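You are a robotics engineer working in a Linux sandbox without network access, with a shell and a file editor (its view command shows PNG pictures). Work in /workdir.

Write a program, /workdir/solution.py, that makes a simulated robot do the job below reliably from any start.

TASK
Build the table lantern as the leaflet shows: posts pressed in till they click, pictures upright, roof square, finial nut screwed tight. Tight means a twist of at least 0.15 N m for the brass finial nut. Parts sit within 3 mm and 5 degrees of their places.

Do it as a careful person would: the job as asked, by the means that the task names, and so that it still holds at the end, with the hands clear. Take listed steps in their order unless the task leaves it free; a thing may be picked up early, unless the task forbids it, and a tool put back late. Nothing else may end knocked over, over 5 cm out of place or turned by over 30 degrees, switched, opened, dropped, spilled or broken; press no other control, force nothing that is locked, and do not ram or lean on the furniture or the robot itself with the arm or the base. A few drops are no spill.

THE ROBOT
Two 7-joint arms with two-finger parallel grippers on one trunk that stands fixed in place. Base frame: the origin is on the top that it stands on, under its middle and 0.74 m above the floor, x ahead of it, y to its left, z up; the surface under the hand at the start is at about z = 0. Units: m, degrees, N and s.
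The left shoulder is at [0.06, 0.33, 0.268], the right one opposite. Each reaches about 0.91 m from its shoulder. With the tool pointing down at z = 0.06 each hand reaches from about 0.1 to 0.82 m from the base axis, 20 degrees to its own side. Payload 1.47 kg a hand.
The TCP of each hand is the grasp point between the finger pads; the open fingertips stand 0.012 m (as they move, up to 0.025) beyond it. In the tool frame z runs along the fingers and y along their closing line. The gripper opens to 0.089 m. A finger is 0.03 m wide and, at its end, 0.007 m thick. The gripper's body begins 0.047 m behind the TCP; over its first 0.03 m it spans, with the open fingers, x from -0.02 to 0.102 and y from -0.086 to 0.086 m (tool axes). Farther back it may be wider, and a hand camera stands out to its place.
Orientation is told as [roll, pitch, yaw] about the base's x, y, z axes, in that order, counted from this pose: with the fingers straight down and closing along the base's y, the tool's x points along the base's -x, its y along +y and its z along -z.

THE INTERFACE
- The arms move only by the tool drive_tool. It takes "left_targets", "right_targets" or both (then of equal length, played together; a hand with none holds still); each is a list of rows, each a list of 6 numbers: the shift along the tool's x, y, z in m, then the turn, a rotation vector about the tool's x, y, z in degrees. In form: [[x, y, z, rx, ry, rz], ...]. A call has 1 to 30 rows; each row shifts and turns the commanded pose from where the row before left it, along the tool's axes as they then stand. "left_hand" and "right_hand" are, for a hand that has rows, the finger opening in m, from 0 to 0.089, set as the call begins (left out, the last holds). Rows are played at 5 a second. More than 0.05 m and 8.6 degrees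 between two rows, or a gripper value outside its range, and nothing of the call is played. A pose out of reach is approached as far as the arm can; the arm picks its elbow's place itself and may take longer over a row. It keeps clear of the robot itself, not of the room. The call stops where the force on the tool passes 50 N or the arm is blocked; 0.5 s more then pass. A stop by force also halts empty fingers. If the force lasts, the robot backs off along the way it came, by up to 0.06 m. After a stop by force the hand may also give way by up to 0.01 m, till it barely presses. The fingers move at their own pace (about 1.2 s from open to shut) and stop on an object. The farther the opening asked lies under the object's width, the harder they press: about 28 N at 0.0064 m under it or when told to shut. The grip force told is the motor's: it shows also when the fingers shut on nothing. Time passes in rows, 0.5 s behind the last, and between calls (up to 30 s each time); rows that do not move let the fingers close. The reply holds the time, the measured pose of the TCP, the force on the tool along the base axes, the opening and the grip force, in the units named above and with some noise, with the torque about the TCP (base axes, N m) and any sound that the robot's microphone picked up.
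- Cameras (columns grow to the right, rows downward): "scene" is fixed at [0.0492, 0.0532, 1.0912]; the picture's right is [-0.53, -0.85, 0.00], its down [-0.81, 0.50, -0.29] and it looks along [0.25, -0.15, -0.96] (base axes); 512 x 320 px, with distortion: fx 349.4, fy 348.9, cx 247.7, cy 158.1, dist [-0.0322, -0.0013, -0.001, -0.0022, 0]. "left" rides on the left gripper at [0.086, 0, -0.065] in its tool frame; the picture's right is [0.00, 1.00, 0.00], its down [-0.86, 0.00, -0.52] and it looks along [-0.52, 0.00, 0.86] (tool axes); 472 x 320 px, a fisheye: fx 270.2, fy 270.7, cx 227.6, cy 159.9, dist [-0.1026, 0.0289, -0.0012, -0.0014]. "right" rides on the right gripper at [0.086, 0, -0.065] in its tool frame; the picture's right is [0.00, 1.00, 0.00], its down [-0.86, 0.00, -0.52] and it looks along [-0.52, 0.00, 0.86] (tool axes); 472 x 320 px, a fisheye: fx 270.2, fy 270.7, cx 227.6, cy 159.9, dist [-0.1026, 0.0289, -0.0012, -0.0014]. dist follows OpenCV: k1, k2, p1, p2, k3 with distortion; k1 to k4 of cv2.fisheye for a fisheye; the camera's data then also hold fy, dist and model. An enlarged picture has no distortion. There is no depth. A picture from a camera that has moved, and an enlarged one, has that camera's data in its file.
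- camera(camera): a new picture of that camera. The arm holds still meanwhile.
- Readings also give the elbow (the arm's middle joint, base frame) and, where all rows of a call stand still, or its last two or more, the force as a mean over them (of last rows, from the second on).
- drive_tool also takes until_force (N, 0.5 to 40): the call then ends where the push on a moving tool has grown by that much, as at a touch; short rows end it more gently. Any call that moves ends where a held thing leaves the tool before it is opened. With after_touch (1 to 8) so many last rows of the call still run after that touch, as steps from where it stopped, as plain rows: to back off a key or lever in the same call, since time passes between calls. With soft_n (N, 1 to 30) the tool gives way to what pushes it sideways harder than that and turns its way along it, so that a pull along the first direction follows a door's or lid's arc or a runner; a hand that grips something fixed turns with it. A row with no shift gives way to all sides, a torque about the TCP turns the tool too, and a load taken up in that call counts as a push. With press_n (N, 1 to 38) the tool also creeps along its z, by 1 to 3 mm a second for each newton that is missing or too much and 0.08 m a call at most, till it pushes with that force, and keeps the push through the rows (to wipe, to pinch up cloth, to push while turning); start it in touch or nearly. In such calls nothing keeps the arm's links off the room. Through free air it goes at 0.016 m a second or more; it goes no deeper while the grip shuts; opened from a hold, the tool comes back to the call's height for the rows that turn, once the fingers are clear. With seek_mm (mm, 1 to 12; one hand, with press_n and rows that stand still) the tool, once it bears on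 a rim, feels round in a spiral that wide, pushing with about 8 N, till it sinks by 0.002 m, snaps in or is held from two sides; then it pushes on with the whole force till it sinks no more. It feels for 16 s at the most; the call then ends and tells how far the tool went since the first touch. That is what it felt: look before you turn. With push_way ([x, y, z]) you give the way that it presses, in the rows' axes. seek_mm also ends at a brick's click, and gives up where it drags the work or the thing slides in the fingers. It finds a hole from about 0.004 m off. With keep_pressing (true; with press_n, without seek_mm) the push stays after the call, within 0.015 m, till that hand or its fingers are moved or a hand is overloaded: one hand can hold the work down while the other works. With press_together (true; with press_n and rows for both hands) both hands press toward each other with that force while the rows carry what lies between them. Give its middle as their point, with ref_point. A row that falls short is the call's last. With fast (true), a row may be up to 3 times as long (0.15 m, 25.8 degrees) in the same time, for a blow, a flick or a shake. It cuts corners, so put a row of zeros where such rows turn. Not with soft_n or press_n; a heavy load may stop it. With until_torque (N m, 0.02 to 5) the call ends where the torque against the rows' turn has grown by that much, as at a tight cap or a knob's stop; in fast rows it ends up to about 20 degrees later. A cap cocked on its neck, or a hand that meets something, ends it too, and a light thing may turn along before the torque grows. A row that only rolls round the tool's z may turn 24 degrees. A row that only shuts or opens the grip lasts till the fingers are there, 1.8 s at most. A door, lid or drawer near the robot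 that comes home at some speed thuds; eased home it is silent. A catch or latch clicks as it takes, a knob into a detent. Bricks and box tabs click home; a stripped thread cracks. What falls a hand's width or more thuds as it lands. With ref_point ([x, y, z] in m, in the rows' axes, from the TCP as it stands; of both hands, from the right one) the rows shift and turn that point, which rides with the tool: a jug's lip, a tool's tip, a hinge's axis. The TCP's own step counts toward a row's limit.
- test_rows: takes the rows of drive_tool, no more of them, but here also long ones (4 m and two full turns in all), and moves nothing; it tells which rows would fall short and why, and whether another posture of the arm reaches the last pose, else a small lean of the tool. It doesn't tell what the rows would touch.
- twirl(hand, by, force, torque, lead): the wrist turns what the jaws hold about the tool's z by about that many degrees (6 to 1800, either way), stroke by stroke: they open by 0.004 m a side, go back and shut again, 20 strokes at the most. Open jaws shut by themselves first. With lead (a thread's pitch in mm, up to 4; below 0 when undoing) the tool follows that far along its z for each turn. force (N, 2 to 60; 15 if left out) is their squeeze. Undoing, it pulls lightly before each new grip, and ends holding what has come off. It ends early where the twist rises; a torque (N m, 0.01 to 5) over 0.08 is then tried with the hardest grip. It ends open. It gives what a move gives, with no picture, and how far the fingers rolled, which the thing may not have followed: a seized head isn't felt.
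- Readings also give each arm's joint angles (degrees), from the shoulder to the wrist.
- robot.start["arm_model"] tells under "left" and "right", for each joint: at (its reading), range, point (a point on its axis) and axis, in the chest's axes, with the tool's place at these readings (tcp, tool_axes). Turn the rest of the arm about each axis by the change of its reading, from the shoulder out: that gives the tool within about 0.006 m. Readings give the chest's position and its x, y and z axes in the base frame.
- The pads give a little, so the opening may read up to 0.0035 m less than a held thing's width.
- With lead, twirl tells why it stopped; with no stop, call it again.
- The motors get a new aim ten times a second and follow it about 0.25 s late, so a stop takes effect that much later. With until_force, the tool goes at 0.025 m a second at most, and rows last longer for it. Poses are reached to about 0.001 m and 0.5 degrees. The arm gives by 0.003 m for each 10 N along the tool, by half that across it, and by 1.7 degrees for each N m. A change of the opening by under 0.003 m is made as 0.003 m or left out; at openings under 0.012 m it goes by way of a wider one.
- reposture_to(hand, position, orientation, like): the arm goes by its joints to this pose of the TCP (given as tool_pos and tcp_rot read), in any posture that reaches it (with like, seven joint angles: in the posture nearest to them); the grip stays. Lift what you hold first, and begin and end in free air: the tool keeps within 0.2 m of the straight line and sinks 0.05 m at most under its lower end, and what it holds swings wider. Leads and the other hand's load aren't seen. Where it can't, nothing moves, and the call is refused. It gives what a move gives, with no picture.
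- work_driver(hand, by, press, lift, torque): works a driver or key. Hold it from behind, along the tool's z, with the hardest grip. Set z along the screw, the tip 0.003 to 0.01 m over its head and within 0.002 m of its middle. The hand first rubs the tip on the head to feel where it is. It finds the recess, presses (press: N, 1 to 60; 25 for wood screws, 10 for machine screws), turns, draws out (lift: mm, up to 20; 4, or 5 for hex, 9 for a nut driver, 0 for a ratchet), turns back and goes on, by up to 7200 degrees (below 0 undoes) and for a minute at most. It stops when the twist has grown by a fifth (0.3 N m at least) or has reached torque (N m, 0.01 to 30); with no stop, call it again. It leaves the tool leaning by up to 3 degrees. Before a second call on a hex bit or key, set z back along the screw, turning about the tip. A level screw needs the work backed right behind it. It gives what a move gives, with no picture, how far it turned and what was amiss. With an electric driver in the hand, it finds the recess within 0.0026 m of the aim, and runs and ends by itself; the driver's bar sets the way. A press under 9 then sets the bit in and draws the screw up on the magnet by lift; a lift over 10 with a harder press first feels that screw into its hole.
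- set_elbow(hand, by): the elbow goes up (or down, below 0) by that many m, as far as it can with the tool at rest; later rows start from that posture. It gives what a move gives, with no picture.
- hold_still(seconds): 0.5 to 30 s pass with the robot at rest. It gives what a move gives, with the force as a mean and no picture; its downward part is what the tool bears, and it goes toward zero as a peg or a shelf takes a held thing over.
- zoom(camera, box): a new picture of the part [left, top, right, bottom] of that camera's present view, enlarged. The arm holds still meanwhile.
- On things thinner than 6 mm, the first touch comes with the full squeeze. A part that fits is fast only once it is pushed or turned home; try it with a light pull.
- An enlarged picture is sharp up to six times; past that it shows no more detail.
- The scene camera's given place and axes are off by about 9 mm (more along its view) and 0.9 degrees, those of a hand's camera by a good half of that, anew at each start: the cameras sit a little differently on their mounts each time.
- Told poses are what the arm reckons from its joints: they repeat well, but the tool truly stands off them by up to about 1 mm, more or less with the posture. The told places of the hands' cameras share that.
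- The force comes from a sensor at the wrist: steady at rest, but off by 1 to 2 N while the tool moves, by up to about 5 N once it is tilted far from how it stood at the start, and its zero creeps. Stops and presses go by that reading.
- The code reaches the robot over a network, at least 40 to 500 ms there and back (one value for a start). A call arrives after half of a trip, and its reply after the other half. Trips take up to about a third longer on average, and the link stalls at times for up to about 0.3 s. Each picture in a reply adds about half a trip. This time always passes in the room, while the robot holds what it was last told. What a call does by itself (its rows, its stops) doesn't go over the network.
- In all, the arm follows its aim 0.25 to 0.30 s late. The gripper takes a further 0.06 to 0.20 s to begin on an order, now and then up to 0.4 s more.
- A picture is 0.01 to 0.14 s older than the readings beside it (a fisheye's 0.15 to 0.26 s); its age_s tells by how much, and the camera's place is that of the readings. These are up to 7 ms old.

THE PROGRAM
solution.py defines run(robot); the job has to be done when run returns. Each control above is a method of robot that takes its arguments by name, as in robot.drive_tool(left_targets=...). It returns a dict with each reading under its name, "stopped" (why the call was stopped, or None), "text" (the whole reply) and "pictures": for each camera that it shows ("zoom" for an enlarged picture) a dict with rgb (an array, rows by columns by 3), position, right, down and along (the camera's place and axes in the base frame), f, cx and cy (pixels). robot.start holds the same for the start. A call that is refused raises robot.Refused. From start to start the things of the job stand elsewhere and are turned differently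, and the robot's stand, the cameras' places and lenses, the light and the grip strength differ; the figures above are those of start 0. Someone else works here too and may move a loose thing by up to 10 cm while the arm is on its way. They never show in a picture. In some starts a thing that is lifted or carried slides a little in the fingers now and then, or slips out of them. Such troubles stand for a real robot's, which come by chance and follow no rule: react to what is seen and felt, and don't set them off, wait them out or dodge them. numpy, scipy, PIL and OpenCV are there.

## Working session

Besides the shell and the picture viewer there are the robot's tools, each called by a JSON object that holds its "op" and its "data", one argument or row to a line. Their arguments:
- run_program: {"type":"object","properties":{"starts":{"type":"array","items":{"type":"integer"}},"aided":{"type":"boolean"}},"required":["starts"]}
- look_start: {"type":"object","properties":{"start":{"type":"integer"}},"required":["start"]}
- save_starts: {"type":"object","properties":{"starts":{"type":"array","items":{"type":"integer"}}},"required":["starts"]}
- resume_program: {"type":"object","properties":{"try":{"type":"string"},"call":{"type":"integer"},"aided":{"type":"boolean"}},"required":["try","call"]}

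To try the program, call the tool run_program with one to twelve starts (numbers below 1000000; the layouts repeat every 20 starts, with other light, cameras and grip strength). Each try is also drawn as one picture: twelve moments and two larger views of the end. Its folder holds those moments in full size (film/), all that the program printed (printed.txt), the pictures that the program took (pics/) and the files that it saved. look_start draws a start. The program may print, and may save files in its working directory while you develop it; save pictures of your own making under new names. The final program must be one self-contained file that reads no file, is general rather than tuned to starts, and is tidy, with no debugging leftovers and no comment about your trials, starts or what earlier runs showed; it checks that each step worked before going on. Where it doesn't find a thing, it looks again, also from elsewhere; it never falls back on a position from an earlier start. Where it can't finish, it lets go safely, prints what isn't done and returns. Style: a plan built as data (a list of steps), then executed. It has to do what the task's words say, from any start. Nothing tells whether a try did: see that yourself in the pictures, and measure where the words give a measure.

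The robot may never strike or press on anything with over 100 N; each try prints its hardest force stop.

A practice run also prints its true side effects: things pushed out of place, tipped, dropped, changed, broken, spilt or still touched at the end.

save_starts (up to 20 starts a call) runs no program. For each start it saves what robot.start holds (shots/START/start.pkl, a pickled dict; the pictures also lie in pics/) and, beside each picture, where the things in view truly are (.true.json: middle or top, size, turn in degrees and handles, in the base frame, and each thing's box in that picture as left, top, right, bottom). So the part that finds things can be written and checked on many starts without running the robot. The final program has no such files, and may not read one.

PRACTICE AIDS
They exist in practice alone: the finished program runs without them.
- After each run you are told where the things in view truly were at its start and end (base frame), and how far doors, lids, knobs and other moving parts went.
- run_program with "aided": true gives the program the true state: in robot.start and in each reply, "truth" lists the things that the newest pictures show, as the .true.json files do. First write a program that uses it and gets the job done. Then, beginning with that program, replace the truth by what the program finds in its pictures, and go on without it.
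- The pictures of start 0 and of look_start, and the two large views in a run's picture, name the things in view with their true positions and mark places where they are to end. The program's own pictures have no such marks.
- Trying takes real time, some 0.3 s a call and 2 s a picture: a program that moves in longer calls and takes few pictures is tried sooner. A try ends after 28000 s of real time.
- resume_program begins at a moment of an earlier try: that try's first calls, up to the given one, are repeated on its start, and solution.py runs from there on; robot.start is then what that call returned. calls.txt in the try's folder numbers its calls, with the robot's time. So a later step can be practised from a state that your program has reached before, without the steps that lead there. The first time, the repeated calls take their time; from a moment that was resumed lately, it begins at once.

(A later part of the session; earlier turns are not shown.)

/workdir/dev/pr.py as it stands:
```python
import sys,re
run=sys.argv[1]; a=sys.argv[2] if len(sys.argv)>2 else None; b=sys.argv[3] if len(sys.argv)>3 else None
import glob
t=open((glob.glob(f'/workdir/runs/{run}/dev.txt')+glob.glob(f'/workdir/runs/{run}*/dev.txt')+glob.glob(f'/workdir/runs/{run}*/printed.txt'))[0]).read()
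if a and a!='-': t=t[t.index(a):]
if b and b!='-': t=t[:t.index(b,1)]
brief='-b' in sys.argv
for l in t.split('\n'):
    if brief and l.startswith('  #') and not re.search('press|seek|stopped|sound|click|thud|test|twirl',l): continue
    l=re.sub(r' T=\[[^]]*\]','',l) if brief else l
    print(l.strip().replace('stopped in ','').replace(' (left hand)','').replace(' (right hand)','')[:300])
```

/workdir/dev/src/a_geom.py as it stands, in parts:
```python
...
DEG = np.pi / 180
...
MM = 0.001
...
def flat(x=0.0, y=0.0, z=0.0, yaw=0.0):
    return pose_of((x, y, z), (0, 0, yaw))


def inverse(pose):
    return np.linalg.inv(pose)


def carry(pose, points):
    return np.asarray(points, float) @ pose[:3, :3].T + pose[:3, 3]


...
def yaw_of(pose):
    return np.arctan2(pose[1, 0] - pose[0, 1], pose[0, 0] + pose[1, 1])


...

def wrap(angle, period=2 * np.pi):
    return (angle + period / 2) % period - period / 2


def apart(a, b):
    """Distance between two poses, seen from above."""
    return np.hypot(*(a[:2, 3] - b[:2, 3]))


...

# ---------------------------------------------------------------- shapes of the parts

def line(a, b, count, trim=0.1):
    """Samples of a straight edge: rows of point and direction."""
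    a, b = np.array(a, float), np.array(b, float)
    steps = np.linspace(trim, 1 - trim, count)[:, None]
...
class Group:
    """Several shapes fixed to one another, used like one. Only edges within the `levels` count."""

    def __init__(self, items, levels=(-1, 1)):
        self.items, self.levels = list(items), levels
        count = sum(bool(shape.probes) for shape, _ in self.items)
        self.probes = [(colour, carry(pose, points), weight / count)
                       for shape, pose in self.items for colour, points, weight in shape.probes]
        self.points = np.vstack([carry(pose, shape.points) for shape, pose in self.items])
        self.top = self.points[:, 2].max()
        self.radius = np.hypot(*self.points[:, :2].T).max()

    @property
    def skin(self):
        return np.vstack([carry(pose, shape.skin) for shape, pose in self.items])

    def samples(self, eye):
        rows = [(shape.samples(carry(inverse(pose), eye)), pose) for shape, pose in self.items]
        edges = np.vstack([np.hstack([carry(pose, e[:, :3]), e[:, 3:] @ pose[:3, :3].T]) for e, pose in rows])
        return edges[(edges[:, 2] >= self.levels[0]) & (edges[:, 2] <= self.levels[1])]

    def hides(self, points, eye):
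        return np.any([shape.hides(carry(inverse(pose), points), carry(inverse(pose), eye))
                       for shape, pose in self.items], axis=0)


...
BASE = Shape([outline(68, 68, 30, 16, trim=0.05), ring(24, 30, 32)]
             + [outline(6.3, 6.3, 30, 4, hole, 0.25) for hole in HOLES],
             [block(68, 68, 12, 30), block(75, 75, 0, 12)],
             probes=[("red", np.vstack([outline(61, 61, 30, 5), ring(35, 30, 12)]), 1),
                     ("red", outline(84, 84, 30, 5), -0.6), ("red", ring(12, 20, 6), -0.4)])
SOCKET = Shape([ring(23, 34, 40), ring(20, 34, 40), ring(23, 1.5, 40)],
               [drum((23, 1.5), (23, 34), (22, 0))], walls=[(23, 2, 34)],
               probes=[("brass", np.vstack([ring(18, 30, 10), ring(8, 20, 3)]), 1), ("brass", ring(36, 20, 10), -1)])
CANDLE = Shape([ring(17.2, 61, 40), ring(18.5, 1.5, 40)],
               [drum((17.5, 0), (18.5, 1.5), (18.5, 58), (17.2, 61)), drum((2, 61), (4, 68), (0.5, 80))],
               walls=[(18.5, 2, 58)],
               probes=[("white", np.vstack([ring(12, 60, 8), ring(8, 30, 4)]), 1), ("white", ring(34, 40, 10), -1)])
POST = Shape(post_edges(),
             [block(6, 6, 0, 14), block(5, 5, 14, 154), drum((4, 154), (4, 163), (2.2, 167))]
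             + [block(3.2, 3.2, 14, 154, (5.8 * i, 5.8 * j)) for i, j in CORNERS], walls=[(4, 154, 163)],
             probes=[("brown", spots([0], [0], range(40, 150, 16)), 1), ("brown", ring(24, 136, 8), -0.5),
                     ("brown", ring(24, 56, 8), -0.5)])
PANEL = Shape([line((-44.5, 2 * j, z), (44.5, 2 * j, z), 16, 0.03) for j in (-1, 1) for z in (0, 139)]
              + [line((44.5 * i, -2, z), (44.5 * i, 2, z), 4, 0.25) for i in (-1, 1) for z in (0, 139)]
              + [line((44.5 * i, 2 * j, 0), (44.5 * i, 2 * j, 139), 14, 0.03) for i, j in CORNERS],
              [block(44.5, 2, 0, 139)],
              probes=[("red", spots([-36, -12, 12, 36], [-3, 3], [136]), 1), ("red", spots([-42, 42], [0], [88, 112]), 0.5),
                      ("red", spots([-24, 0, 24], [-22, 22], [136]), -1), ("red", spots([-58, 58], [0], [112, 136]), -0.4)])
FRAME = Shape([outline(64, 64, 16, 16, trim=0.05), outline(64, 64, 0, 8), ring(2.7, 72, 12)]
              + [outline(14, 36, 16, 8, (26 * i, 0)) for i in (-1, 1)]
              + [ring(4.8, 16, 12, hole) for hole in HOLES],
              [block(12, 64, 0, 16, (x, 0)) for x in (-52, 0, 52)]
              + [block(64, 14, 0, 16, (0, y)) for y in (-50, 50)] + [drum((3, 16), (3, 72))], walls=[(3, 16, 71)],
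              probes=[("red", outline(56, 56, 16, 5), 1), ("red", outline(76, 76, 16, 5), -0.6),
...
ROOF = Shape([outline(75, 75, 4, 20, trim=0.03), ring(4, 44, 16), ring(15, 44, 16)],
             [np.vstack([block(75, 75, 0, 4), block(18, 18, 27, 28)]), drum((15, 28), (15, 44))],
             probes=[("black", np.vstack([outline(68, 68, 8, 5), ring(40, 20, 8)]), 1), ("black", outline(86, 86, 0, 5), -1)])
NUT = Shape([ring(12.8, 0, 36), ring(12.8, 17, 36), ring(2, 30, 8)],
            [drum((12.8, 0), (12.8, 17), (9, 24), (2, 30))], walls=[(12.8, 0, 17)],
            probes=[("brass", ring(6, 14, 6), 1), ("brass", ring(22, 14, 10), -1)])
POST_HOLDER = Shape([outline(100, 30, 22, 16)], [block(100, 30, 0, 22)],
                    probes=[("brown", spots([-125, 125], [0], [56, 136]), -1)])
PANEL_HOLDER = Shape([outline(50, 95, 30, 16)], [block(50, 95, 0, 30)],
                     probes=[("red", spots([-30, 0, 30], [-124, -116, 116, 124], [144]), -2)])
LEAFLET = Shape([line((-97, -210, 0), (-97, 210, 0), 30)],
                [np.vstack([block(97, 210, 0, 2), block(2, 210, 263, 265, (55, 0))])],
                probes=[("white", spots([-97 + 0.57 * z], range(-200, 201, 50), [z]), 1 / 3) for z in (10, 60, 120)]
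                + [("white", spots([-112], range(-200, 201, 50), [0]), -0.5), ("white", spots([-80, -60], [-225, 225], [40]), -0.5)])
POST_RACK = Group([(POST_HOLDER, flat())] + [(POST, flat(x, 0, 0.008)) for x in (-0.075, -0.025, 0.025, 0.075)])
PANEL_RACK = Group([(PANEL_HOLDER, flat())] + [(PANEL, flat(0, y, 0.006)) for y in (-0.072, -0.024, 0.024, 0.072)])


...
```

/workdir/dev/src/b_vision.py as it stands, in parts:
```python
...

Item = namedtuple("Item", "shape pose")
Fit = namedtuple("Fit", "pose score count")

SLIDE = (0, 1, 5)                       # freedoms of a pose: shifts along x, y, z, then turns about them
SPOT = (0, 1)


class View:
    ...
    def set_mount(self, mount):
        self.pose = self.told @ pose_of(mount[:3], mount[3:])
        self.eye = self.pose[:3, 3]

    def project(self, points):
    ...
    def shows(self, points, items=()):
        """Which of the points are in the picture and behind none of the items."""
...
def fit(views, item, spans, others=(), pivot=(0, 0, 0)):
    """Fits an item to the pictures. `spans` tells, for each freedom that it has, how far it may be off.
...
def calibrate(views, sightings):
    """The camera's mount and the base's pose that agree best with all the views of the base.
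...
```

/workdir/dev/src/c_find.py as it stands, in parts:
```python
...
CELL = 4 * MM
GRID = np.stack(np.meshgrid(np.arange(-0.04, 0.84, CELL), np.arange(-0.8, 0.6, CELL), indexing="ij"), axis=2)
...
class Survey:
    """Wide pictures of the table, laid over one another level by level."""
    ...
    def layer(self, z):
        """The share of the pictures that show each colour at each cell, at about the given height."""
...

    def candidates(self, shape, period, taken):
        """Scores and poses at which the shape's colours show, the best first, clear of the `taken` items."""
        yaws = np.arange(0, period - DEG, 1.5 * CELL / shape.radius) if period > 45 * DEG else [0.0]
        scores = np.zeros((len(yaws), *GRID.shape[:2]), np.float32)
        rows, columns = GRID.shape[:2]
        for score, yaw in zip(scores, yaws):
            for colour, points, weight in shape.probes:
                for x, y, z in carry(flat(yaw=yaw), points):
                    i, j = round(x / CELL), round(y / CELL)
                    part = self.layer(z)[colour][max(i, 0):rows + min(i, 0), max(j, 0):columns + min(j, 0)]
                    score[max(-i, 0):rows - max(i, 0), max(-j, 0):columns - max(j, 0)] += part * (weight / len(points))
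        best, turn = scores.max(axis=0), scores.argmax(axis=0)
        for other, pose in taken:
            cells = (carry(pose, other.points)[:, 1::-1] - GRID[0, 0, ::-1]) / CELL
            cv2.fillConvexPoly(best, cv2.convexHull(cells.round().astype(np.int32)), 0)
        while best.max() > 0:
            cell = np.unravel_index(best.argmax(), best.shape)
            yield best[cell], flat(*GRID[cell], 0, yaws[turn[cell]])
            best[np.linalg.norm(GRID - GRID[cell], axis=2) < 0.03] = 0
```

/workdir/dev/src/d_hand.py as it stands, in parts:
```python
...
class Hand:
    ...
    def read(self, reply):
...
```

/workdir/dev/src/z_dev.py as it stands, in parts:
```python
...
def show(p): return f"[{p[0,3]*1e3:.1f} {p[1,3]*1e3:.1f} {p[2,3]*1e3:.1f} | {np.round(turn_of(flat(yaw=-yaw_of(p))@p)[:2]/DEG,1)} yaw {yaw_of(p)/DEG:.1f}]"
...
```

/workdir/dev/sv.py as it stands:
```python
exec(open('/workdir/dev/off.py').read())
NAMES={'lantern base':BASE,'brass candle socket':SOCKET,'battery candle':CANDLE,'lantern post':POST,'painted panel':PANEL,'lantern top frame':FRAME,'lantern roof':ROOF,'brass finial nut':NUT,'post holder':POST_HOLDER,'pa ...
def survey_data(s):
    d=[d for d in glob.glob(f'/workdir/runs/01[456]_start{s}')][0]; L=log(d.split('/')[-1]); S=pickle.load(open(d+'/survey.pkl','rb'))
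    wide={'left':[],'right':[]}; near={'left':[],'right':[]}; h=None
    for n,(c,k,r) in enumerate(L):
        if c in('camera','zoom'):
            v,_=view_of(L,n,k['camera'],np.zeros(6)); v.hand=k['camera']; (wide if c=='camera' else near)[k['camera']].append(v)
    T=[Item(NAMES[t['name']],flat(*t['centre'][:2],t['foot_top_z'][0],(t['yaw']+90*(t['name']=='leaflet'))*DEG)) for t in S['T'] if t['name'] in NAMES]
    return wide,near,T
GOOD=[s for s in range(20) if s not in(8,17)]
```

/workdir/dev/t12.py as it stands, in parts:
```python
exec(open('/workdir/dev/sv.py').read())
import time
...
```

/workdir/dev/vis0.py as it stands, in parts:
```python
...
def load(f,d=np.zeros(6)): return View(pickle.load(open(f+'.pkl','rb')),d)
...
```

```bash
cd /workdir; python3 dev/pr.py 011_start0 "STEP post 4" "STEP panel 2" | cut -c1-220; grep -h "_hand=0.0 " runs/011_start0/printed.txt runs/012_start0/printed.txt | grep -o " o=[0-9.-]* g=[0-9.]*" | tr '\n' ' '
```

```text
STEP post 4
#189 297s drive l13 left_hand=0.04 p=[380.3,194.6,249.3] r=[0.1,0.0,101.0] F=[-0.2,-0.5,0.3] T=[0.07,-0.03,0.0] o=40.2 g=0.2
fit 190 POST [380.3 196.5 8.0 | [0. 0.] yaw -78.5] d=[-1.2  1.5  0. ] [0.  0.  0.5] score 0.75 n 113
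#191 299s drive l2  p=[381.4,196.5,209.5] r=[0.2,-0.1,101.4] F=[0.3,0.0,0.0] T=[0.0,0.06,0.02] o=40.2 g=0.1
#192 302s drive l4 until_force=6 p=[380.3,196.1,141.7] r=[0.0,0.1,101.4] F=[0.0,0.2,0.0] T=[-0.06,0.01,0.01] o=40.2 g=0.0
#193 304s drive l2 left_hand=0.0 p=[380.3,196.2,141.7] r=[-0.1,0.2,101.4] F=[0.0,0.0,0.1] T=[0.0,-0.02,0.0] o=17.9 g=28.1
load offset [-0.3 -0.  -0.3]
#194 306s drive l4  p=[379.9,196.1,172.0] r=[-0.1,0.2,101.4] F=[-0.2,0.1,-0.3] T=[-0.01,-0.02,0.01] o=17.9 g=27.9
#195 312s drive l25  p=[302.6,-184.8,199.2] r=[-0.1,-0.1,37.8] F=[0.1,-0.3,-0.3] T=[0.04,0.02,0.01] o=17.9 g=27.3
fit 196 POST [303.9 -185.2 65.6 | [-0.1  0.3] yaw 37.8] d=[ 1.3 -0.8  8.1] [-0.   0.4  0. ] score 0.76 n 59
in hand: foot moved [-0.3 -0.8 -0.1] [ 0.   0.4 -0. ]
fit 197 BASE+SOCK+CAND+POST [311.6 -114.6 0.0 | [0. 0.] yaw -52.2] d=[-0.4 -0.5  0. ] [ 0.  0. -0.] score 0.65 n 169
#198 314s drive l3  p=[301.7,-185.1,169.7] r=[-0.1,-0.1,37.8] F=[0.4,-0.1,0.3] T=[0.01,0.08,0.0] o=17.9 g=28.1
above [0.2 -0.1 20.1 | [0.1 0.1] yaw 0.0]
#199 317s drive l8 until_force=4 p=[302.2,-185.8,151.3] r=[0.0,-0.1,37.8] F=[-0.3,0.1,0.8] T=[0.08,0.0,0.01] o=17.9 g=27.4 row 8: FORCE
touch [0.2 0.5 1.7 | [0.  0.1] yaw 0.0]
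#200 319s drive l21 until_force=19 p=[302.4,-185.1,148.8] r=[0.1,-0.1,37.8] F=[-0.4,2.2,-0.6] T=[0.01,0.06,0.01] o=17.9 g=28.0 heard: snap / row 8: FORCE
pressed [-0.4 -0.1 -0.8 | [-0.1  0.1] yaw 0.0]
#201 320s drive l2 left_hand=0.04 p=[302.0,-185.4,150.0] r=[0.1,-0.1,37.9] F=[-0.2,0.1,0.3] T=[-0.02,-0.02,0.01] o=40.2 g=0.0
#202 323s drive l7  p=[301.9,-185.3,262.9] r=[0.1,-0.1,37.8] F=[-0.2,0.0,0.2] T=[0.0,-0.02,0.0] o=40.2 g=0.1
fit 203 POST [301.3 -186.2 20.8 | [0. 0.] yaw -141.6] d=[1.9 0.3 4.8] [0.  0.  0.6] score 0.90 n 107
=== state s5 at call 203
STEP panel 1
#204 330s drive l30  p=[271.8,582.1,329.4] r=[0.1,0.2,152.6] F=[-0.6,-0.2,0.2] T=[0.04,-0.07,0.0] o=40.2 g=0.0
#205 331s drive l1  p=[272.3,582.1,329.8] r=[0.1,0.1,152.5] F=[0.0,0.1,0.0] T=[-0.01,0.01,0.01] o=40.2 g=0.0
#207 336s drive r18 right_hand=0.024 p=[258.4,-302.2,222.1] r=[-0.2,0.1,-92.2] F=[-0.2,-0.2,-0.1] T=[0.02,-0.02,-0.01] o=24.2 g=0.0
fit 208 PANEL [252.7 -302.6 6.1 | [-1.9  0.1] yaw -90.7] d=[-0.2  0.2 -0. ] [-1.9  0.   1.3] score 0.84 n 73
#209 338s drive r3  p=[259.1,-302.2,181.3] r=[-2.1,0.2,-90.6] F=[-0.3,0.1,0.2] T=[-0.03,-0.05,0.0] o=24.2 g=0.1
#210 340s drive r3 until_force=6 p=[257.6,-302.0,133.8] r=[-2.0,0.2,-90.6] F=[0.1,-0.1,-0.3] T=[0.01,0.02,-0.01] o=24.2 g=0.1
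#211 342s drive r2 right_hand=0.0 p=[257.8,-302.4,133.4] r=[-2.0,0.2,-90.8] F=[-0.1,-0.2,-0.1] T=[0.02,-0.03,-0.11] o=3.5 g=25.4
load offset [-0.4 -0.9  0.4]
#212 343s drive r4  p=[258.3,-302.2,163.6] r=[-2.0,0.2,-90.6] F=[-0.2,-0.3,-0.3] T=[0.03,-0.02,0.0] o=3.5 g=25.4
#213 348s drive r17  p=[350.5,-83.1,346.0] r=[0.1,0.0,-52.3] F=[0.0,-0.5,-0.3] T=[0.06,0.0,0.0] o=3.5 g=25.6
fit 214 PANE [350.5 -84.4 218.8 | [ 0.1 -0.2] yaw -52.3] d=[ 0.1 -1.   8.2] [-0.  -0.2 -0. ] score 0.96 n 50
in hand: foot moved [-0.6 -1.  -0.2] [ 0.  -0.2  0. ]
fit 215 BASE+SOCK+CAND+POST [308.9 -115.3 0.0 | [0. 0.] yaw -52.0] d=[-1.1 -2.5  0. ] [0.  0.  0.3] score 0.81 n 254
#216 350s drive r3  p=[347.5,-83.6,316.4] r=[0.0,-0.1,-51.8] F=[-0.2,-0.2,0.1] T=[0.02,-0.02,0.0] o=3.5 g=25.3
above [0.1 -0.1 159.2 | [ 0.  -0.1] yaw 0.2]
#217 358s drive r30 until_force=4 p=[348.0,-83.7,169.6] r=[0.1,-0.1,-52.1] F=[2.4,0.6,-0.9] T=[-0.04,-0.06,-0.11] o=3.5 g=25.3
#218 359s drive r4 until_force=4 p=[348.1,-83.7,161.8] r=[0.0,-0.1,-52.0] F=[1.0,0.2,-0.7] T=[0.03,-0.05,-0.06] o=3.5 g=25.2 row 4: FORCE
touch [0.5 0.4 4.6 | [-0.  -0.1] yaw -0.0]
#219 361s drive r3 until_force=9 p=[347.8,-83.4,157.8] r=[0.0,0.1,-52.0] F=[1.9,-0.8,0.5] T=[0.05,-0.01,-0.06] o=3.5 g=25.2 row 3: FORCE
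touch [-0.4 0.3 0.6 | [0.  0.1] yaw -0.0]
#220 362s drive r2 right_hand=0.024 p=[347.3,-83.9,157.4] r=[0.0,0.1,-52.0] F=[-0.1,-0.2,-0.1] T=[0.03,-0.03,0.0] o=24.2 g=0.2
#221 364s drive r6  p=[346.9,-83.5,250.0] r=[0.1,0.1,-52.0] F=[-0.3,0.1,-0.2] T=[-0.02,-0.04,-0.01] o=24.2 g=0.0
fit 222 PANEL [349.2 -86.3 26.0 | [0. 0.] yaw -52.0] d=[ 2.  -0.4 -4. ] [ 0.  0. -0.] score 1.00 n 32
=== state s6 at call 222

 o=17.9 g=28.1  o=3.5 g=25.4  o=3.5 g=24.8  o=3.5 g=24.9  o=3.5 g=24.9  o=5.9 g=27.1  o=30.0 g=27.9  o=26.1 g=27.8 
```

```bash
cd /workdir; python3 dev/pr.py 011_start0 "STEP top frame" | cut -c1-220; python3 dev/pr.py 012_start0 | cut -c1-220
```

```text
STEP top frame
#272 459s drive r19 right_hand=0.03 p=[192.7,-489.5,147.1] r=[0.0,-0.1,-171.1] F=[-0.4,0.1,-0.1] T=[-0.03,-0.06,-0.01] o=30.0 g=0.0
fit 273 FRAME [192.5 -489.0 0.0 | [0. 0.] yaw -170.9] d=[ 0.3 -1.1  0. ] [0.  0.  0.1] score 0.94 n 206
#274 460s drive r3  p=[192.3,-488.8,106.9] r=[-0.1,-0.2,-171.1] F=[-0.2,-0.1,0.0] T=[0.01,-0.04,-0.01] o=30.0 g=0.0
#275 464s drive r3 until_force=6 p=[192.1,-488.9,47.0] r=[0.0,-0.2,-171.0] F=[-0.4,-0.2,0.1] T=[0.03,-0.07,-0.01] o=30.0 g=0.1
#276 465s drive r2 right_hand=0.0 p=[192.1,-489.1,47.1] r=[0.0,-0.1,-171.1] F=[-0.5,-0.4,0.2] T=[0.01,-0.06,0.0] o=5.9 g=27.1
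load offset [ 0.4 -0.   0.1]
#277 467s drive r4  p=[192.1,-488.6,77.2] r=[0.0,-0.2,-171.0] F=[-0.8,0.2,-1.9] T=[-0.02,-0.1,0.0] o=5.9 g=27.0
#278 473s drive r26  p=[339.6,-153.6,264.0] r=[0.1,0.1,-51.8] F=[-0.5,-0.1,-1.2] T=[-0.01,-0.09,0.0] o=5.9 g=27.2
fit 279 FRAM [338.7 -153.4 213.3 | [0.1 0.1] yaw -51.8] d=[-0.2 -0.7  4.4] [0. 0. 0.] score 0.95 n 122
in hand: foot moved [ 0.2 -0.7  3.6] [-0.  0. -0.]
fit 280 BASE+SOCK+CAND+POST+PANE [308.1 -114.8 0.0 | [0. 0.] yaw -51.9] d=[ 0.2 -0.8  0. ] [ 0.  0. -0.] score 0.78 n 345
#281 476s drive r3  p=[308.2,-115.1,262.3] r=[0.1,0.1,-51.8] F=[-0.4,0.0,-1.2] T=[-0.01,-0.07,0.0] o=5.9 g=27.7
#282 477s drive r3  p=[308.4,-115.5,238.8] r=[-0.2,-0.1,-51.8] F=[-0.4,0.0,-1.2] T=[0.0,-0.07,-0.01] o=5.9 g=27.7
above [0.1 -0.4 18.1 | [-0.2 -0.1] yaw 0.2]
#283 479s drive r7 until_force=4 p=[309.1,-115.2,221.5] r=[-0.2,-0.1,-51.8] F=[-0.8,-0.4,0.8] T=[0.01,-0.07,-0.01] o=5.9 g=27.5 row 7: FORCE
touch [0.3 0.4 0.8 | [-0.2 -0.1] yaw 0.2]
#284 481s drive r2 right_hand=0.03 p=[309.1,-115.2,221.4] r=[-0.2,-0.1,-51.8] F=[-0.4,0.0,0.2] T=[-0.01,-0.06,-0.01] o=30.0 g=0.0
#285 483s drive r7  p=[308.4,-115.4,326.6] r=[-0.2,-0.1,-51.8] F=[-0.5,-0.1,-0.1] T=[-0.01,-0.09,0.0] o=30.0 g=0.2
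fit 286 FRAME [308.0 -115.2 170.7 | [0. 0.] yaw -52.0] d=[ 0.2 -0.3  0.7] [ 0.  0. -0.] score 0.91 n 206
=== state s10 at call 286
STEP roof
#288 489s drive r22 right_hand=0.055 p=[455.7,-538.0,119.4] r=[0.1,0.0,-109.1] F=[-0.6,0.0,0.3] T=[-0.01,-0.09,-0.01] o=55.0 g=0.0
fit 289 ROOF [456.4 -536.0 0.0 | [0. 0.] yaw -108.9] d=[-1.7 -1.2  0. ] [0.  0.  0.1] score 0.92 n 102
#290 491s drive r3  p=[455.7,-536.0,79.0] r=[0.1,0.0,-109.1] F=[-0.4,-0.1,0.3] T=[0.01,-0.07,-0.01] o=55.0 g=0.1
#291 493s drive r2 until_force=6 p=[456.1,-537.0,53.6] r=[0.1,0.1,-109.2] F=[-0.5,0.2,0.3] T=[-0.04,-0.08,-0.01] o=55.0 g=0.1
#292 495s drive r2 right_hand=0.0 p=[456.1,-536.8,53.7] r=[0.1,0.0,-109.1] F=[-0.7,0.1,0.3] T=[-0.01,-0.12,0.0] o=30.0 g=27.9
load offset [ 0.9  0.  -0.3]
#293 496s drive r4  p=[456.4,-536.7,84.2] r=[0.1,0.0,-109.1] F=[-0.6,-0.2,-1.1] T=[0.02,-0.09,-0.02] o=30.0 g=28.5
#294 502s drive r23  p=[357.7,-178.3,331.3] r=[-0.1,0.2,-51.9] F=[-0.5,-0.1,-1.0] T=[0.01,-0.08,-0.01] o=30.0 g=27.9
fit 295 ROOF [356.2 -178.1 278.0 | [-0.1  0.2] yaw -51.7] d=[-0.  -0.9  8.4] [-0.   0.   0.2] score 0.94 n 89
in hand: foot moved [ 0.  -0.9 -0.4] [ 0.   0.  -0.2]
fit 296 BASE+SOCK+CAND+POST+PANE+FRAM [307.2 -115.6 0.0 | [0. 0.] yaw -52.3] d=[-0.  -1.2  0. ] [ 0.   0.  -0.4] score 0.93 n 57
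#297 505s drive r5  p=[307.3,-115.4,325.0] r=[-0.1,0.1,-52.5] F=[-0.3,0.0,-0.7] T=[0.0,-0.06,-0.01] o=30.0 g=27.8
#298 506s drive r3  p=[307.9,-116.0,301.2] r=[-0.1,0.0,-52.5] F=[-0.4,0.1,-0.9] T=[-0.02,-0.08,-0.01] o=30.0 g=28.2
above [-0.1 0.2 61.9 | [-0.1  0. ] yaw 0.0]
#299 509s drive r14 until_force=4 p=[308.4,-116.0,239.9] r=[0.0,0.0,-52.5] F=[-0.6,0.0,0.4] T=[-0.02,-0.16,-0.04] o=30.0 g=28.2 row 14: FORCE
touch [0.2 0.7 0.6 | [-0.  0.] yaw 0.0]
#300 511s drive r2 right_hand=0.055 p=[308.4,-116.0,239.9] r=[0.0,0.0,-52.5] F=[-0.5,0.0,0.1] T=[-0.02,-0.08,-0.01] o=55.4 g=0.0
#301 513s drive r5  p=[307.2,-116.2,309.8] r=[0.0,0.0,-52.5] F=[-0.3,0.0,0.3] T=[-0.01,-0.06,-0.01] o=55.4 g=0.0
fit 302 ROOF [307.1 -115.8 186.4 | [0. 0.] yaw -52.3] d=[ 0.1 -0.2  0.4] [0. 0. 0.] score 0.89 n 98
=== state s11 at call 302
STEP finial nut
#303 517s drive r15  p=[271.7,-582.1,330.7] r=[0.2,0.0,-143.4] F=[-0.5,0.1,0.1] T=[-0.01,-0.08,-0.01] o=55.4 g=0.1
#305 523s drive l23 left_hand=0.05 p=[210.9,209.0,105.9] r=[-0.1,0.0,72.1] F=[0.3,0.2,0.0] T=[-0.04,0.06,0.0] o=49.9 g=0.1
fit 306 NUT [212.8 210.1 0.0 | [0. 0.] yaw -138.0] d=[-0.7  0.4  0. ] [ 0.  0. -0.] score 0.81 n 75
#307 526s drive l3  p=[212.3,209.0,65.3] r=[0.2,0.1,72.0] F=[-0.1,0.4,0.5] T=[-0.07,-0.01,0.0] o=49.9 g=0.1
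#308 528s drive l2 until_force=6 p=[212.5,209.4,28.4] r=[0.1,0.0,72.0] F=[-0.6,0.0,0.3] T=[-0.01,-0.08,0.01] o=49.9 g=0.1
#309 530s drive l2 left_hand=0.0 p=[212.4,209.3,28.5] r=[0.1,0.1,72.0] F=[-0.6,0.4,1.1] T=[-0.03,-0.04,0.01] o=26.1 g=27.8
load offset [-0.9 -0.1  0.5]
#310 532s drive l4  p=[212.8,209.6,58.1] r=[0.1,0.1,72.0] F=[0.0,0.0,-0.8] T=[-0.01,0.02,0.0] o=26.1 g=28.4
#311 537s drive l22  p=[305.5,-116.5,306.6] r=[0.0,-0.2,52.5] F=[-0.1,0.3,-0.7] T=[-0.05,-0.01,0.01] o=26.1 g=27.5
fit 312 NUT [306.2 -116.6 278.5 | [ 0.  -0.2] yaw 52.5] d=[-0.7 -0.7  8.4] [ 0. -0.  0.] score 0.87 n 52
in hand: foot moved [ 0.7 -0.7 -0.4] [-0. -0.  0.]
fit 313 BASE+SOCK+CAND+POST+PANE+FRAM+ROOF [310.1 -115.4 0.0 | [0. 0.] yaw -52.3] d=[1.6 2.4 0. ] [0. 0. 0.] score 0.74 n 101
#314 539s drive l3  p=[309.2,-116.2,276.5] r=[0.0,-0.1,52.5] F=[0.2,-0.2,-0.6] T=[0.01,0.04,0.01] o=26.1 g=27.9
above [0.9 0.3 18.4 | [-0.1  0.1] yaw -0.2]
#315 541s drive l7 until_force=4 p=[308.9,-116.3,269.8] r=[0.0,-0.2,52.5] F=[-0.3,0.9,0.7] T=[-0.07,0.01,0.01] o=26.1 g=27.6 row 4: FORCE
touch [1.2 0.2 11.7 | [-0.1  0.2] yaw -0.2]
=== state nut at call 315
#317 592s twirl l0 by=720 force=15 torque=0.25 lead=1.0 p=[311.2,-114.9,272.1] r=[-0.1,0.1,52.3] F=[0.0,0.1,0.3] T=[-0.02,0.0,0.0] o=39.8 g=0.1 fingers rolled: 720.0 / strokes: 6
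cpu 12

#316 540s drive l2  p=[308.8,-115.9,272.5] r=[-0.1,-0.1,52.6] F=[0.0,0.0,-0.7] T=[-0.01,0.01,0.0] o=26.1 g=28.0
above [1.1 -0.1 14.4 | [0.  0.1] yaw -0.1]
#317 542s drive l7 until_force=4 p=[308.9,-116.1,269.9] r=[0.0,-0.1,52.6] F=[-0.4,0.4,0.4] T=[0.0,-0.03,0.0] o=26.1 g=27.8 row 4: FORCE
touch [1.2 0.1 11.8 | [-0.1  0.1] yaw -0.1]
#318 543s drive l2  p=[310.6,-115.9,272.7] r=[-0.1,-0.1,52.6] F=[-0.1,0.2,-0.7] T=[-0.03,0.0,0.0] o=26.1 g=27.8
above [-0.5 0.6 14.6 | [0.  0.1] yaw -0.1]
#319 544s drive l7 until_force=4 p=[310.2,-115.7,269.6] r=[0.0,-0.2,52.6] F=[-0.2,1.1,0.3] T=[0.0,-0.01,0.01] o=26.1 g=28.3 row 4: FORCE
touch [-0.2 0.2 11.5 | [-0.1  0.2] yaw -0.1]
#320 545s drive l2  p=[309.3,-115.0,272.6] r=[-0.1,-0.1,52.6] F=[0.1,-0.3,-0.8] T=[0.04,0.03,0.0] o=26.1 g=27.9
above [0.3 -0.7 14.5 | [0.  0.1] yaw -0.1]
#321 547s drive l7 until_force=4 p=[310.2,-114.5,264.2] r=[-0.1,0.0,52.8] F=[1.0,0.6,-0.4] T=[-0.02,0.04,0.02] o=26.1 g=27.7 row 5: FORCE
touch [-0.6 -0.8 6.1 | [0.1 0.1] yaw 0.1]
=== state nut at call 321
fit 322 NUT [310.9 -114.8 236.0 | [0. 0.] yaw 0.0] d=[ 0.5 -0.5  2. ] [0. 0. 0.] score 0.84 n 51
#323 610s twirl l0 by=1800 force=15 torque=0.25 lead=1.0 p=[312.5,-114.7,261.4] r=[-0.8,0.0,-67.5] F=[0.1,-0.2,-0.1] T=[0.02,0.01,0.01] o=39.4 g=0.0 fingers rolled: 1020.0 / strokes: 7
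clock: 610.3
left_tool_pos: [0.3125, -0.1147, 0.2614]
left_tcp_rot: [-0.8, 0.0, -67.5]
left_force: [0.1, -0.2, -0.1]
left_mean force: [-0.25, -0.15, -0.02]
left_torque: [0.02, 0.01, 0.01]
left_opening: 0.0394
left_gripper_force: 0.0
left_joint angles: [172.6, -52.6, -81.2, 99.2, -51.1, 91.0, -152.3]
left_elbow: [0.2928, 0.3079, 0.4519]
right_tool_pos: [0.2713, -0.5823, 0.3737]
right_tcp_rot: [0.1, -0.1, -143.5]
right_force: [-0.9, 0.2, 0.1]
right_mean force: [-0.8, 0.2, 0.19]
right_torque: [-0.03, -0.13, -0.01]
right_opening: 0.0554
right_gripper_force: 0.0
right_joint angles: [-3.2, -35.3, -31.6, 118.7, -17.7, 92.2, -67.1]
right_elbow: [-0.0739, -0.35, 0.5329]
chest position: [0.0001, -0.0001, 0.2681]
chest axes: [[1.0, 0.0, 0.0], [0.0, 1.0, 0.0], [0.0, 0.0, 1.0]]
fingers rolled: 1020.0
strokes: 7
fit 324 NUT [311.4 -115.4 232.8 | [0. 0.] yaw 0.0] d=[-0.9 -0.3 -1.2] [0. 0. 0.] score 0.85 n 68
#325 673s twirl l0 by=1800 force=15 torque=0.25 lead=1.0 p=[311.8,-114.0,259.1] r=[0.1,0.5,-68.5] F=[0.0,-0.2,0.4] T=[0.03,0.0,0.01] o=39.4 g=0.0 fingers rolled: 900.0 / strokes: 6
clock: 673.0
left_tool_pos: [0.3118, -0.114, 0.2591]
left_tcp_rot: [0.1, 0.5, -68.5]
left_force: [0.0, -0.2, 0.4]
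left_mean force: [-0.12, -0.08, 0.21]
left_torque: [0.03, 0.0, 0.01]
left_opening: 0.0394
left_gripper_force: 0.0
left_joint angles: [173.3, -53.1, -81.2, 99.1, -52.1, 91.9, -152.6]
left_elbow: [0.2941, 0.3051, 0.4509]
right_tool_pos: [0.2713, -0.5823, 0.3737]
right_tcp_rot: [0.1, -0.1, -143.5]
right_force: [-0.7, 0.1, 0.1]
right_mean force: [-0.66, 0.21, 0.07]
right_torque: [-0.02, -0.11, -0.01]
right_opening: 0.0554
right_gripper_force: 0.2
right_joint angles: [-3.2, -35.3, -31.6, 118.7, -17.7, 92.2, -67.1]
right_elbow: [-0.0739, -0.35, 0.5329]
chest position: [0.0001, -0.0001, 0.2681]
chest axes: [[1.0, 0.0, 0.0], [0.0, 1.0, 0.0], [0.0, 0.0, 1.0]]
fingers rolled: 900.0
strokes: 6
fit 326 NUT [311.2 -114.7 230.4 | [0. 0.] yaw 0.0] d=[-0.7 -0.8 -3.6] [0. 0. 0.] score 0.78 n 68
cpu 1
```

```bash
cd /workdir; cp -r dev/src dev/src_v1; python3 - <<'E'
import re
p='dev/src/a_geom.py'; s=open(p).read()
s=s.replace('''def wrap(angle''','''def upright(pose):
    return flat(*pose[:3, 3], yaw_of(pose))


def wrap(angle''')
s=s.replace('''    """Several shapes fixed to one another, used like one. Only edges within the `levels` count."""

    def __init__(self, items, levels=(-1, 1)):
        self.items, self.levels = list(items), levels
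        count = sum(bool(shape.probes) for shape, _ in self.items)
        self.probes = [(colour, carry(pose, points), weight / count)
                       for shape, pose in self.items for colour, points, weight in shape.probes]
''','''    """Several shapes fixed to one another, used like one.

    Only edges within the `levels` count, and only the colours of the `marks`, if any are given.
    """

    def __init__(self, items, levels=(-1, 1), marks=()):
        self.items, self.levels = list(items), levels
        marks = marks or self.items
        self.probes = [(colour, carry(pose, points), weight / len(marks))
                       for shape, pose in marks for colour, points, weight in shape.probes]
''')
s=s.replace('''POST_RACK = Group([(POST_HOLDER, flat())] + [(POST, flat(x, 0, 0.008)) for x in (-0.075, -0.025, 0.025, 0.075)])
PANEL_RACK = Group([(PANEL_HOLDER, flat())] + [(PANEL, flat(0, y, 0.006)) for y in (-0.072, -0.024, 0.024, 0.072)])
''','''ROUND = (SOCKET, CANDLE, NUT)

# What is to be found on the table besides the base. Things that stand together form one lot.
LOTS = {
    "leaflet": [Item(LEAFLET, flat())],
    "panels": [Item(PANEL_HOLDER, flat())] + [Item(PANEL, flat(0, y, 0.006)) for y in (-0.072, -0.024, 0.024, 0.072)],
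    "posts": [Item(POST_HOLDER, flat())] + [Item(POST, flat(x, 0, 0.008)) for x in (-0.075, -0.025, 0.025, 0.075)],
    "frame": [Item(FRAME, flat())],
    "roof": [Item(ROOF, flat())],
    "candle": [Item(CANDLE, flat())],
    "socket": [Item(SOCKET, flat())],
    "nut": [Item(NUT, flat())],
}
''')
s=s.replace('''# ---------------------------------------------------------------- shapes of the parts
''','''# ---------------------------------------------------------------- shapes of the parts

Item = namedtuple("Item", "shape pose")

''')
open(p,'w').write(s)
p='dev/src/b_vision.py'; s=open(p).read()
s=s.replace('''Item = namedtuple("Item", "shape pose")
''','').replace('''
SLIDE = (0, 1, 5)                       # freedoms of a pose: shifts along x, y, z, then turns about them
SPOT = (0, 1)
''','''X, Y, Z, ROLL, PITCH, YAW = range(6)    # the freedoms of a pose
''')
open(p,'w').write(s)
p='dev/src/c_find.py'; s=open(p).read()
a=s.index('    def candidates(')
s=s[:a]+'''    def colour_score(self, shape, pose):
        """How well the colours at that pose agree with the shape's."""
        score = 0
        for colour, points, weight in shape.probes:
            for point in carry(pose, points):
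                cell = np.clip((point[:2] - GRID[0, 0]) / CELL, 0, np.array(GRID.shape[:2]) - 1).round().astype(int)
                score += self.layer(point[2])[colour][tuple(cell)] * weight / len(points)
        return score

    def candidates(self, shape, yaws, taken):
        """Poses at which the shape's colours show, the best first, clear of the `taken` items."""
        rows, columns = GRID.shape[:2]
        scores = np.zeros((len(yaws), rows, columns), np.float32)
        for score, yaw in zip(scores, yaws):
            for colour, points, weight in shape.probes:
                for x, y, z in carry(flat(yaw=yaw), points):
                    i, j = round(x / CELL), round(y / CELL)
                    part = self.layer(z)[colour][max(i, 0):rows + min(i, 0), max(j, 0):columns + min(j, 0)]
                    score[max(-i, 0):rows - max(i, 0), max(-j, 0):columns - max(j, 0)] += part * (weight / len(points))
        best, turn = scores.max(axis=0), scores.argmax(axis=0)
        for other, pose in taken:
            cells = (carry(pose, other.points)[:, 1::-1] - GRID[0, 0, ::-1]) / CELL
            cv2.fillConvexPoly(best, cv2.convexHull(cells.round().astype(np.int32)), 0)
        while best.max() > 0:
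            cell = np.unravel_index(best.argmax(), best.shape)
            yield flat(*GRID[cell], 0, yaws[turn[cell]])
            best[np.linalg.norm(GRID - GRID[cell], axis=2) < 0.03] = 0

    def find(self, lot, taken):
        """Where the items of a lot show best, after a merit that is about 1.5 for a clear find."""
        group = Group([Item(shape, inverse(lot[0].pose) @ pose) for shape, pose in lot])
        spans, yaws = {X: 8 * MM, Y: 8 * MM}, [0.0]
        if lot[0].shape not in ROUND:
            spans[YAW] = 0.014 / group.radius
            yaws = np.arange(0, 2 * np.pi, 1.5 * CELL / group.radius)
        best = 0, lot
        for pose in [*itertools.islice(self.candidates(group, yaws, taken), 3), lot[0].pose]:
            fits = [fit(self.views, Item(group, pose), spans, taken)]
            items = [Item(shape, fits[0].pose @ offset) for shape, offset in group.items]
            for item in items[1:]:
                play = {Y: 2 * MM, ROLL: 2.5 * DEG} if item.shape is PANEL else {X: 2 * MM, Y: 2 * MM}
                fits.append(fit(self.views, item, play, taken + [other for other in items if other is not item]))
            merits = [self.colour_score(item.shape, found.pose) + found.score for item, found in zip(items, fits)]
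            if min(merits[1:] or merits) > best[0]:
                best = min(merits[1:] or merits), [Item(item.shape, found.pose) for item, found in zip(items, fits)]
        return best


'''
open(p,'w').write(s)
E
cat > dev/t13.py <<'E'
exec(open('/workdir/dev/sv.py').read())
import time
USE=dict(left=[0,1,3],right=[0,1,3])
for s in GOOD[int(sys.argv[1])::2]:
    wide,near,T=survey_data(s); t=time.time()
    W={h:[wide[h][k] for k in USE[h]] for h in wide}; V=W['left']+W['right']
    m,(b,)=Survey(V).find([Item(BASE,flat())],[]); tb=next(i for i in T if i.shape is BASE)
    out=[f'B {m:.2f} {apart(b.pose,tb.pose)*1e3:.0f}']; base=b.pose
    for h in W:
        vs=near[h]+W[h]
        F=[fit([v],Item(BASE,base),{X:.02,Y:.02,Z:.012,YAW:5*DEG},(),(0,0,.03)) for v in vs]
        g=[(v,f.pose) for v,f in zip(vs,F) if f.score>.5 and f.count>100]
        mo,base,bo=calibrate(*zip(*g)); out.append(f'{h[0]}{len(g)} {bo:.2f} {apart(base,tb.pose)*1e3:.1f}')
        for v in vs: v.set_mount(mo)
    S=Survey(V); taken=[Item(BASE,base)]
    for name,lot in LOTS.items():
        m,items=S.find(lot,taken); taken+=items
        d=max(min([apart(i.pose,j.pose) for j in T if j.shape is i.shape]+[9]) for i in items)
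        out.append(f'{name[:3]} {m:.2f} {d*1e3:.0f}')
    print(s,' | '.join(out),round(time.time()-t),flush=True)
E
export OMP_NUM_THREADS=1; python3 dev/t13.py 0 > /tmp/a.txt & python3 dev/t13.py 1 > /tmp/b.txt; wait; cat /tmp/a.txt /tmp/b.txt | sort -n
```

```text
0 B 1.48 4 | l6 0.98 1.8 | r6 0.89 0.8 | lea 1.64 6 | pan 1.42 4 | pos 1.33 1 | fra 1.72 1 | roo 1.73 1 | can 1.70 0 | soc 1.69 1 | nut 1.54 2 16
1 B 1.37 4 | l6 0.88 0.1 | r6 0.95 0.8 | lea 1.53 8 | pan 1.36 4 | pos 1.37 1 | fra 1.86 1 | roo 1.76 2 | can 1.82 2 | soc 1.61 2 | nut 1.70 1 17
2 B 1.41 5 | l6 0.91 0.8 | r6 0.97 0.5 | lea 1.75 8 | pan 1.46 4 | pos 1.43 3 | fra 1.74 1 | roo 1.64 3 | can 1.82 1 | soc 1.37 3 | nut 1.41 3 16
3 B 1.42 6 | l6 0.89 0.3 | r6 0.93 1.4 | lea 1.66 3 | pan 1.66 3 | pos 1.39 2 | fra 1.79 1 | roo 1.64 2 | can 1.58 2 | soc 1.41 0 | nut 1.79 0 15
4 B 1.62 2 | l6 0.94 0.5 | r6 0.94 1.1 | lea 1.60 4 | pan 1.42 3 | pos 1.35 1 | fra 1.80 1 | roo 1.67 2 | can 1.72 1 | soc 1.77 1 | nut 1.79 0 18
5 B 1.48 1 | l6 0.95 0.5 | r6 0.97 0.7 | lea 1.57 3 | pan 1.67 3 | pos 1.30 1 | fra 1.82 1 | roo 1.75 2 | can 1.62 1 | soc 1.77 1 | nut 1.58 2 19
6 B 1.70 1 | l6 0.95 1.1 | r6 0.96 0.6 | lea 1.65 14 | pan 1.58 2 | pos 1.42 2 | fra 1.83 1 | roo 1.72 0 | can 1.79 1 | soc 1.47 2 | nut 1.68 2 23
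7 B 1.41 2 | l6 0.95 0.5 | r6 0.95 0.1 | lea 1.65 4 | pan 1.47 4 | pos 1.37 1 | fra 1.79 1 | roo 1.75 2 | can 1.82 0 | soc 1.57 1 | nut 1.72 1 23
9 B 1.39 5 | l6 0.91 0.9 | r6 0.96 0.9 | lea 1.65 2 | pan 1.43 3 | pos 1.30 1 | fra 1.82 1 | roo 1.75 2 | can 1.86 1 | soc 1.57 2 | nut 1.80 1 27
10 B 1.41 3 | l6 0.95 0.5 | r6 0.96 0.4 | lea 1.61 9000 | pan 1.59 3 | pos 1.41 1 | fra 1.75 2 | roo 1.63 2 | can 1.81 0 | soc 1.79 1 | nut 1.58 1 25
11 B 1.46 4 | l6 0.89 0.9 | r6 0.92 1.1 | lea 1.65 3 | pan 1.63 3 | pos 1.35 1 | fra 1.79 1 | roo 1.65 3 | can 1.72 1 | soc 1.36 2 | nut 1.51 125 26
12 B 1.56 2 | l6 0.93 0.6 | r6 0.97 0.7 | lea 1.61 4 | pan 1.62 5 | pos 1.44 2 | fra 1.77 1 | roo 1.64 2 | can 1.74 1 | soc 1.65 1 | nut 1.77 1 25
13 B 1.28 3 | l6 0.91 0.8 | r6 0.96 0.2 | lea 1.65 14 | pan 1.43 3 | pos 1.38 1 | fra 1.79 1 | roo 1.71 4 | can 1.77 1 | soc 1.35 2 | nut 1.52 1 24
14 B 1.51 7 | l7 0.96 0.5 | r6 0.97 1.1 | lea 1.72 5 | pan 1.52 3 | pos 1.30 1 | fra 1.80 1 | roo 1.58 1 | can 1.75 1 | soc 1.33 2 | nut 1.55 1 25
15 B 1.26 6 | l6 0.95 2.0 | r6 0.96 0.6 | lea 1.61 3 | pan 1.51 3 | pos 1.40 1 | fra 1.78 1 | roo 1.71 2 | can 1.76 0 | soc 1.60 1 | nut 1.73 3 24
16 B 1.49 4 | l6 0.90 0.2 | r6 0.89 0.7 | lea 1.68 4 | pan 1.76 3 | pos 1.31 1 | fra 1.87 1 | roo 1.68 1 | can 1.72 1 | soc 1.79 1 | nut 1.82 1 21
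18 B 1.50 1 | l6 0.93 1.7 | r6 0.94 1.4 | lea 1.65 11 | pan 1.26 4 | pos 1.36 2 | fra 1.82 1 | roo 1.69 0 | can 1.75 0 | soc 1.50 2 | nut 1.75 1 23
19 B 1.59 2 | l6 0.90 1.4 | r6 0.94 0.6 | lea 1.68 3 | pan 1.39 3 | pos 1.37 1 | fra 1.73 2 | roo 1.73 2 | can 1.74 1 | soc 1.52 2 | nut 1.64 1 23
```

```bash
cd /workdir; cat > dev/t14.py <<'E'
exec(open('/workdir/dev/sv.py').read())
M=pickle.load(open('/workdir/dev/mounts.pkl','rb'))
USE=dict(left=[0,1,3],right=[0,1,3])
s=11
wide,near,T=survey_data(s); V=[wide[h][k] for h in wide for k in USE[h]]
for v in V: v.set_mount(M[s,v.hand])
S=Survey(V); taken=[i for i in T if i.shape is not NUT]; print([(show(i.pose)) for i in T if i.shape in ROUND])
rows=[]
for p in itertools.islice(S.candidates(NUT,[0.],taken),3):
    f=fit(V,Item(NUT,p),{X:.008,Y:.008},taken); print(show(p),show(f.pose),S.colour_score(NUT,p),S.colour_score(NUT,f.pose),f.score,f.count)
    r=[]
    for v in V:
        u=v.project(carry(f.pose,(0,0,.015)))
        r.append(cv2.resize(cv2.getRectSubPix(v.rgb,(80,80),tuple(map(float,u))),(200,200),interpolation=cv2.INTER_CUBIC)*v.shows(carry(f.pose,[(0,0,.02)]))[0])
    rows.append(np.hstack(r))
cv2.imwrite('v/a.png',np.vstack(rows)[...,::-1])
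E
OMP_NUM_THREADS=1 python3 dev/t14.py
```

```text
['[289.0 191.0 0.0 | [0. 0.] yaw -25.00]', '[238.0 104.0 0.0 | [0. 0.] yaw -165.00]', '[167.0 151.0 0.0 | [0. 0.] yaw 1.00]']
[168.0 152.0 0.0 | [0. 0.] yaw 0.00] [168.8 149.0 0.0 | [0. 0.] yaw 0.00] 0.8867128 0.9047627 0.6407766990291263 309
[300.0 168.0 0.0 | [0. 0.] yaw 0.00] [296.7 177.0 0.0 | [0. 0.] yaw 0.00] 0.29709697 0.37826616 0.6012269938650306 163
[300.0 -716.0 0.0 | [0. 0.] yaw 0.00] [298.9 -729.4 0.0 | [0. 0.] yaw 0.00] 0.17689417 0.090812534 0.4227941176470588 272
```

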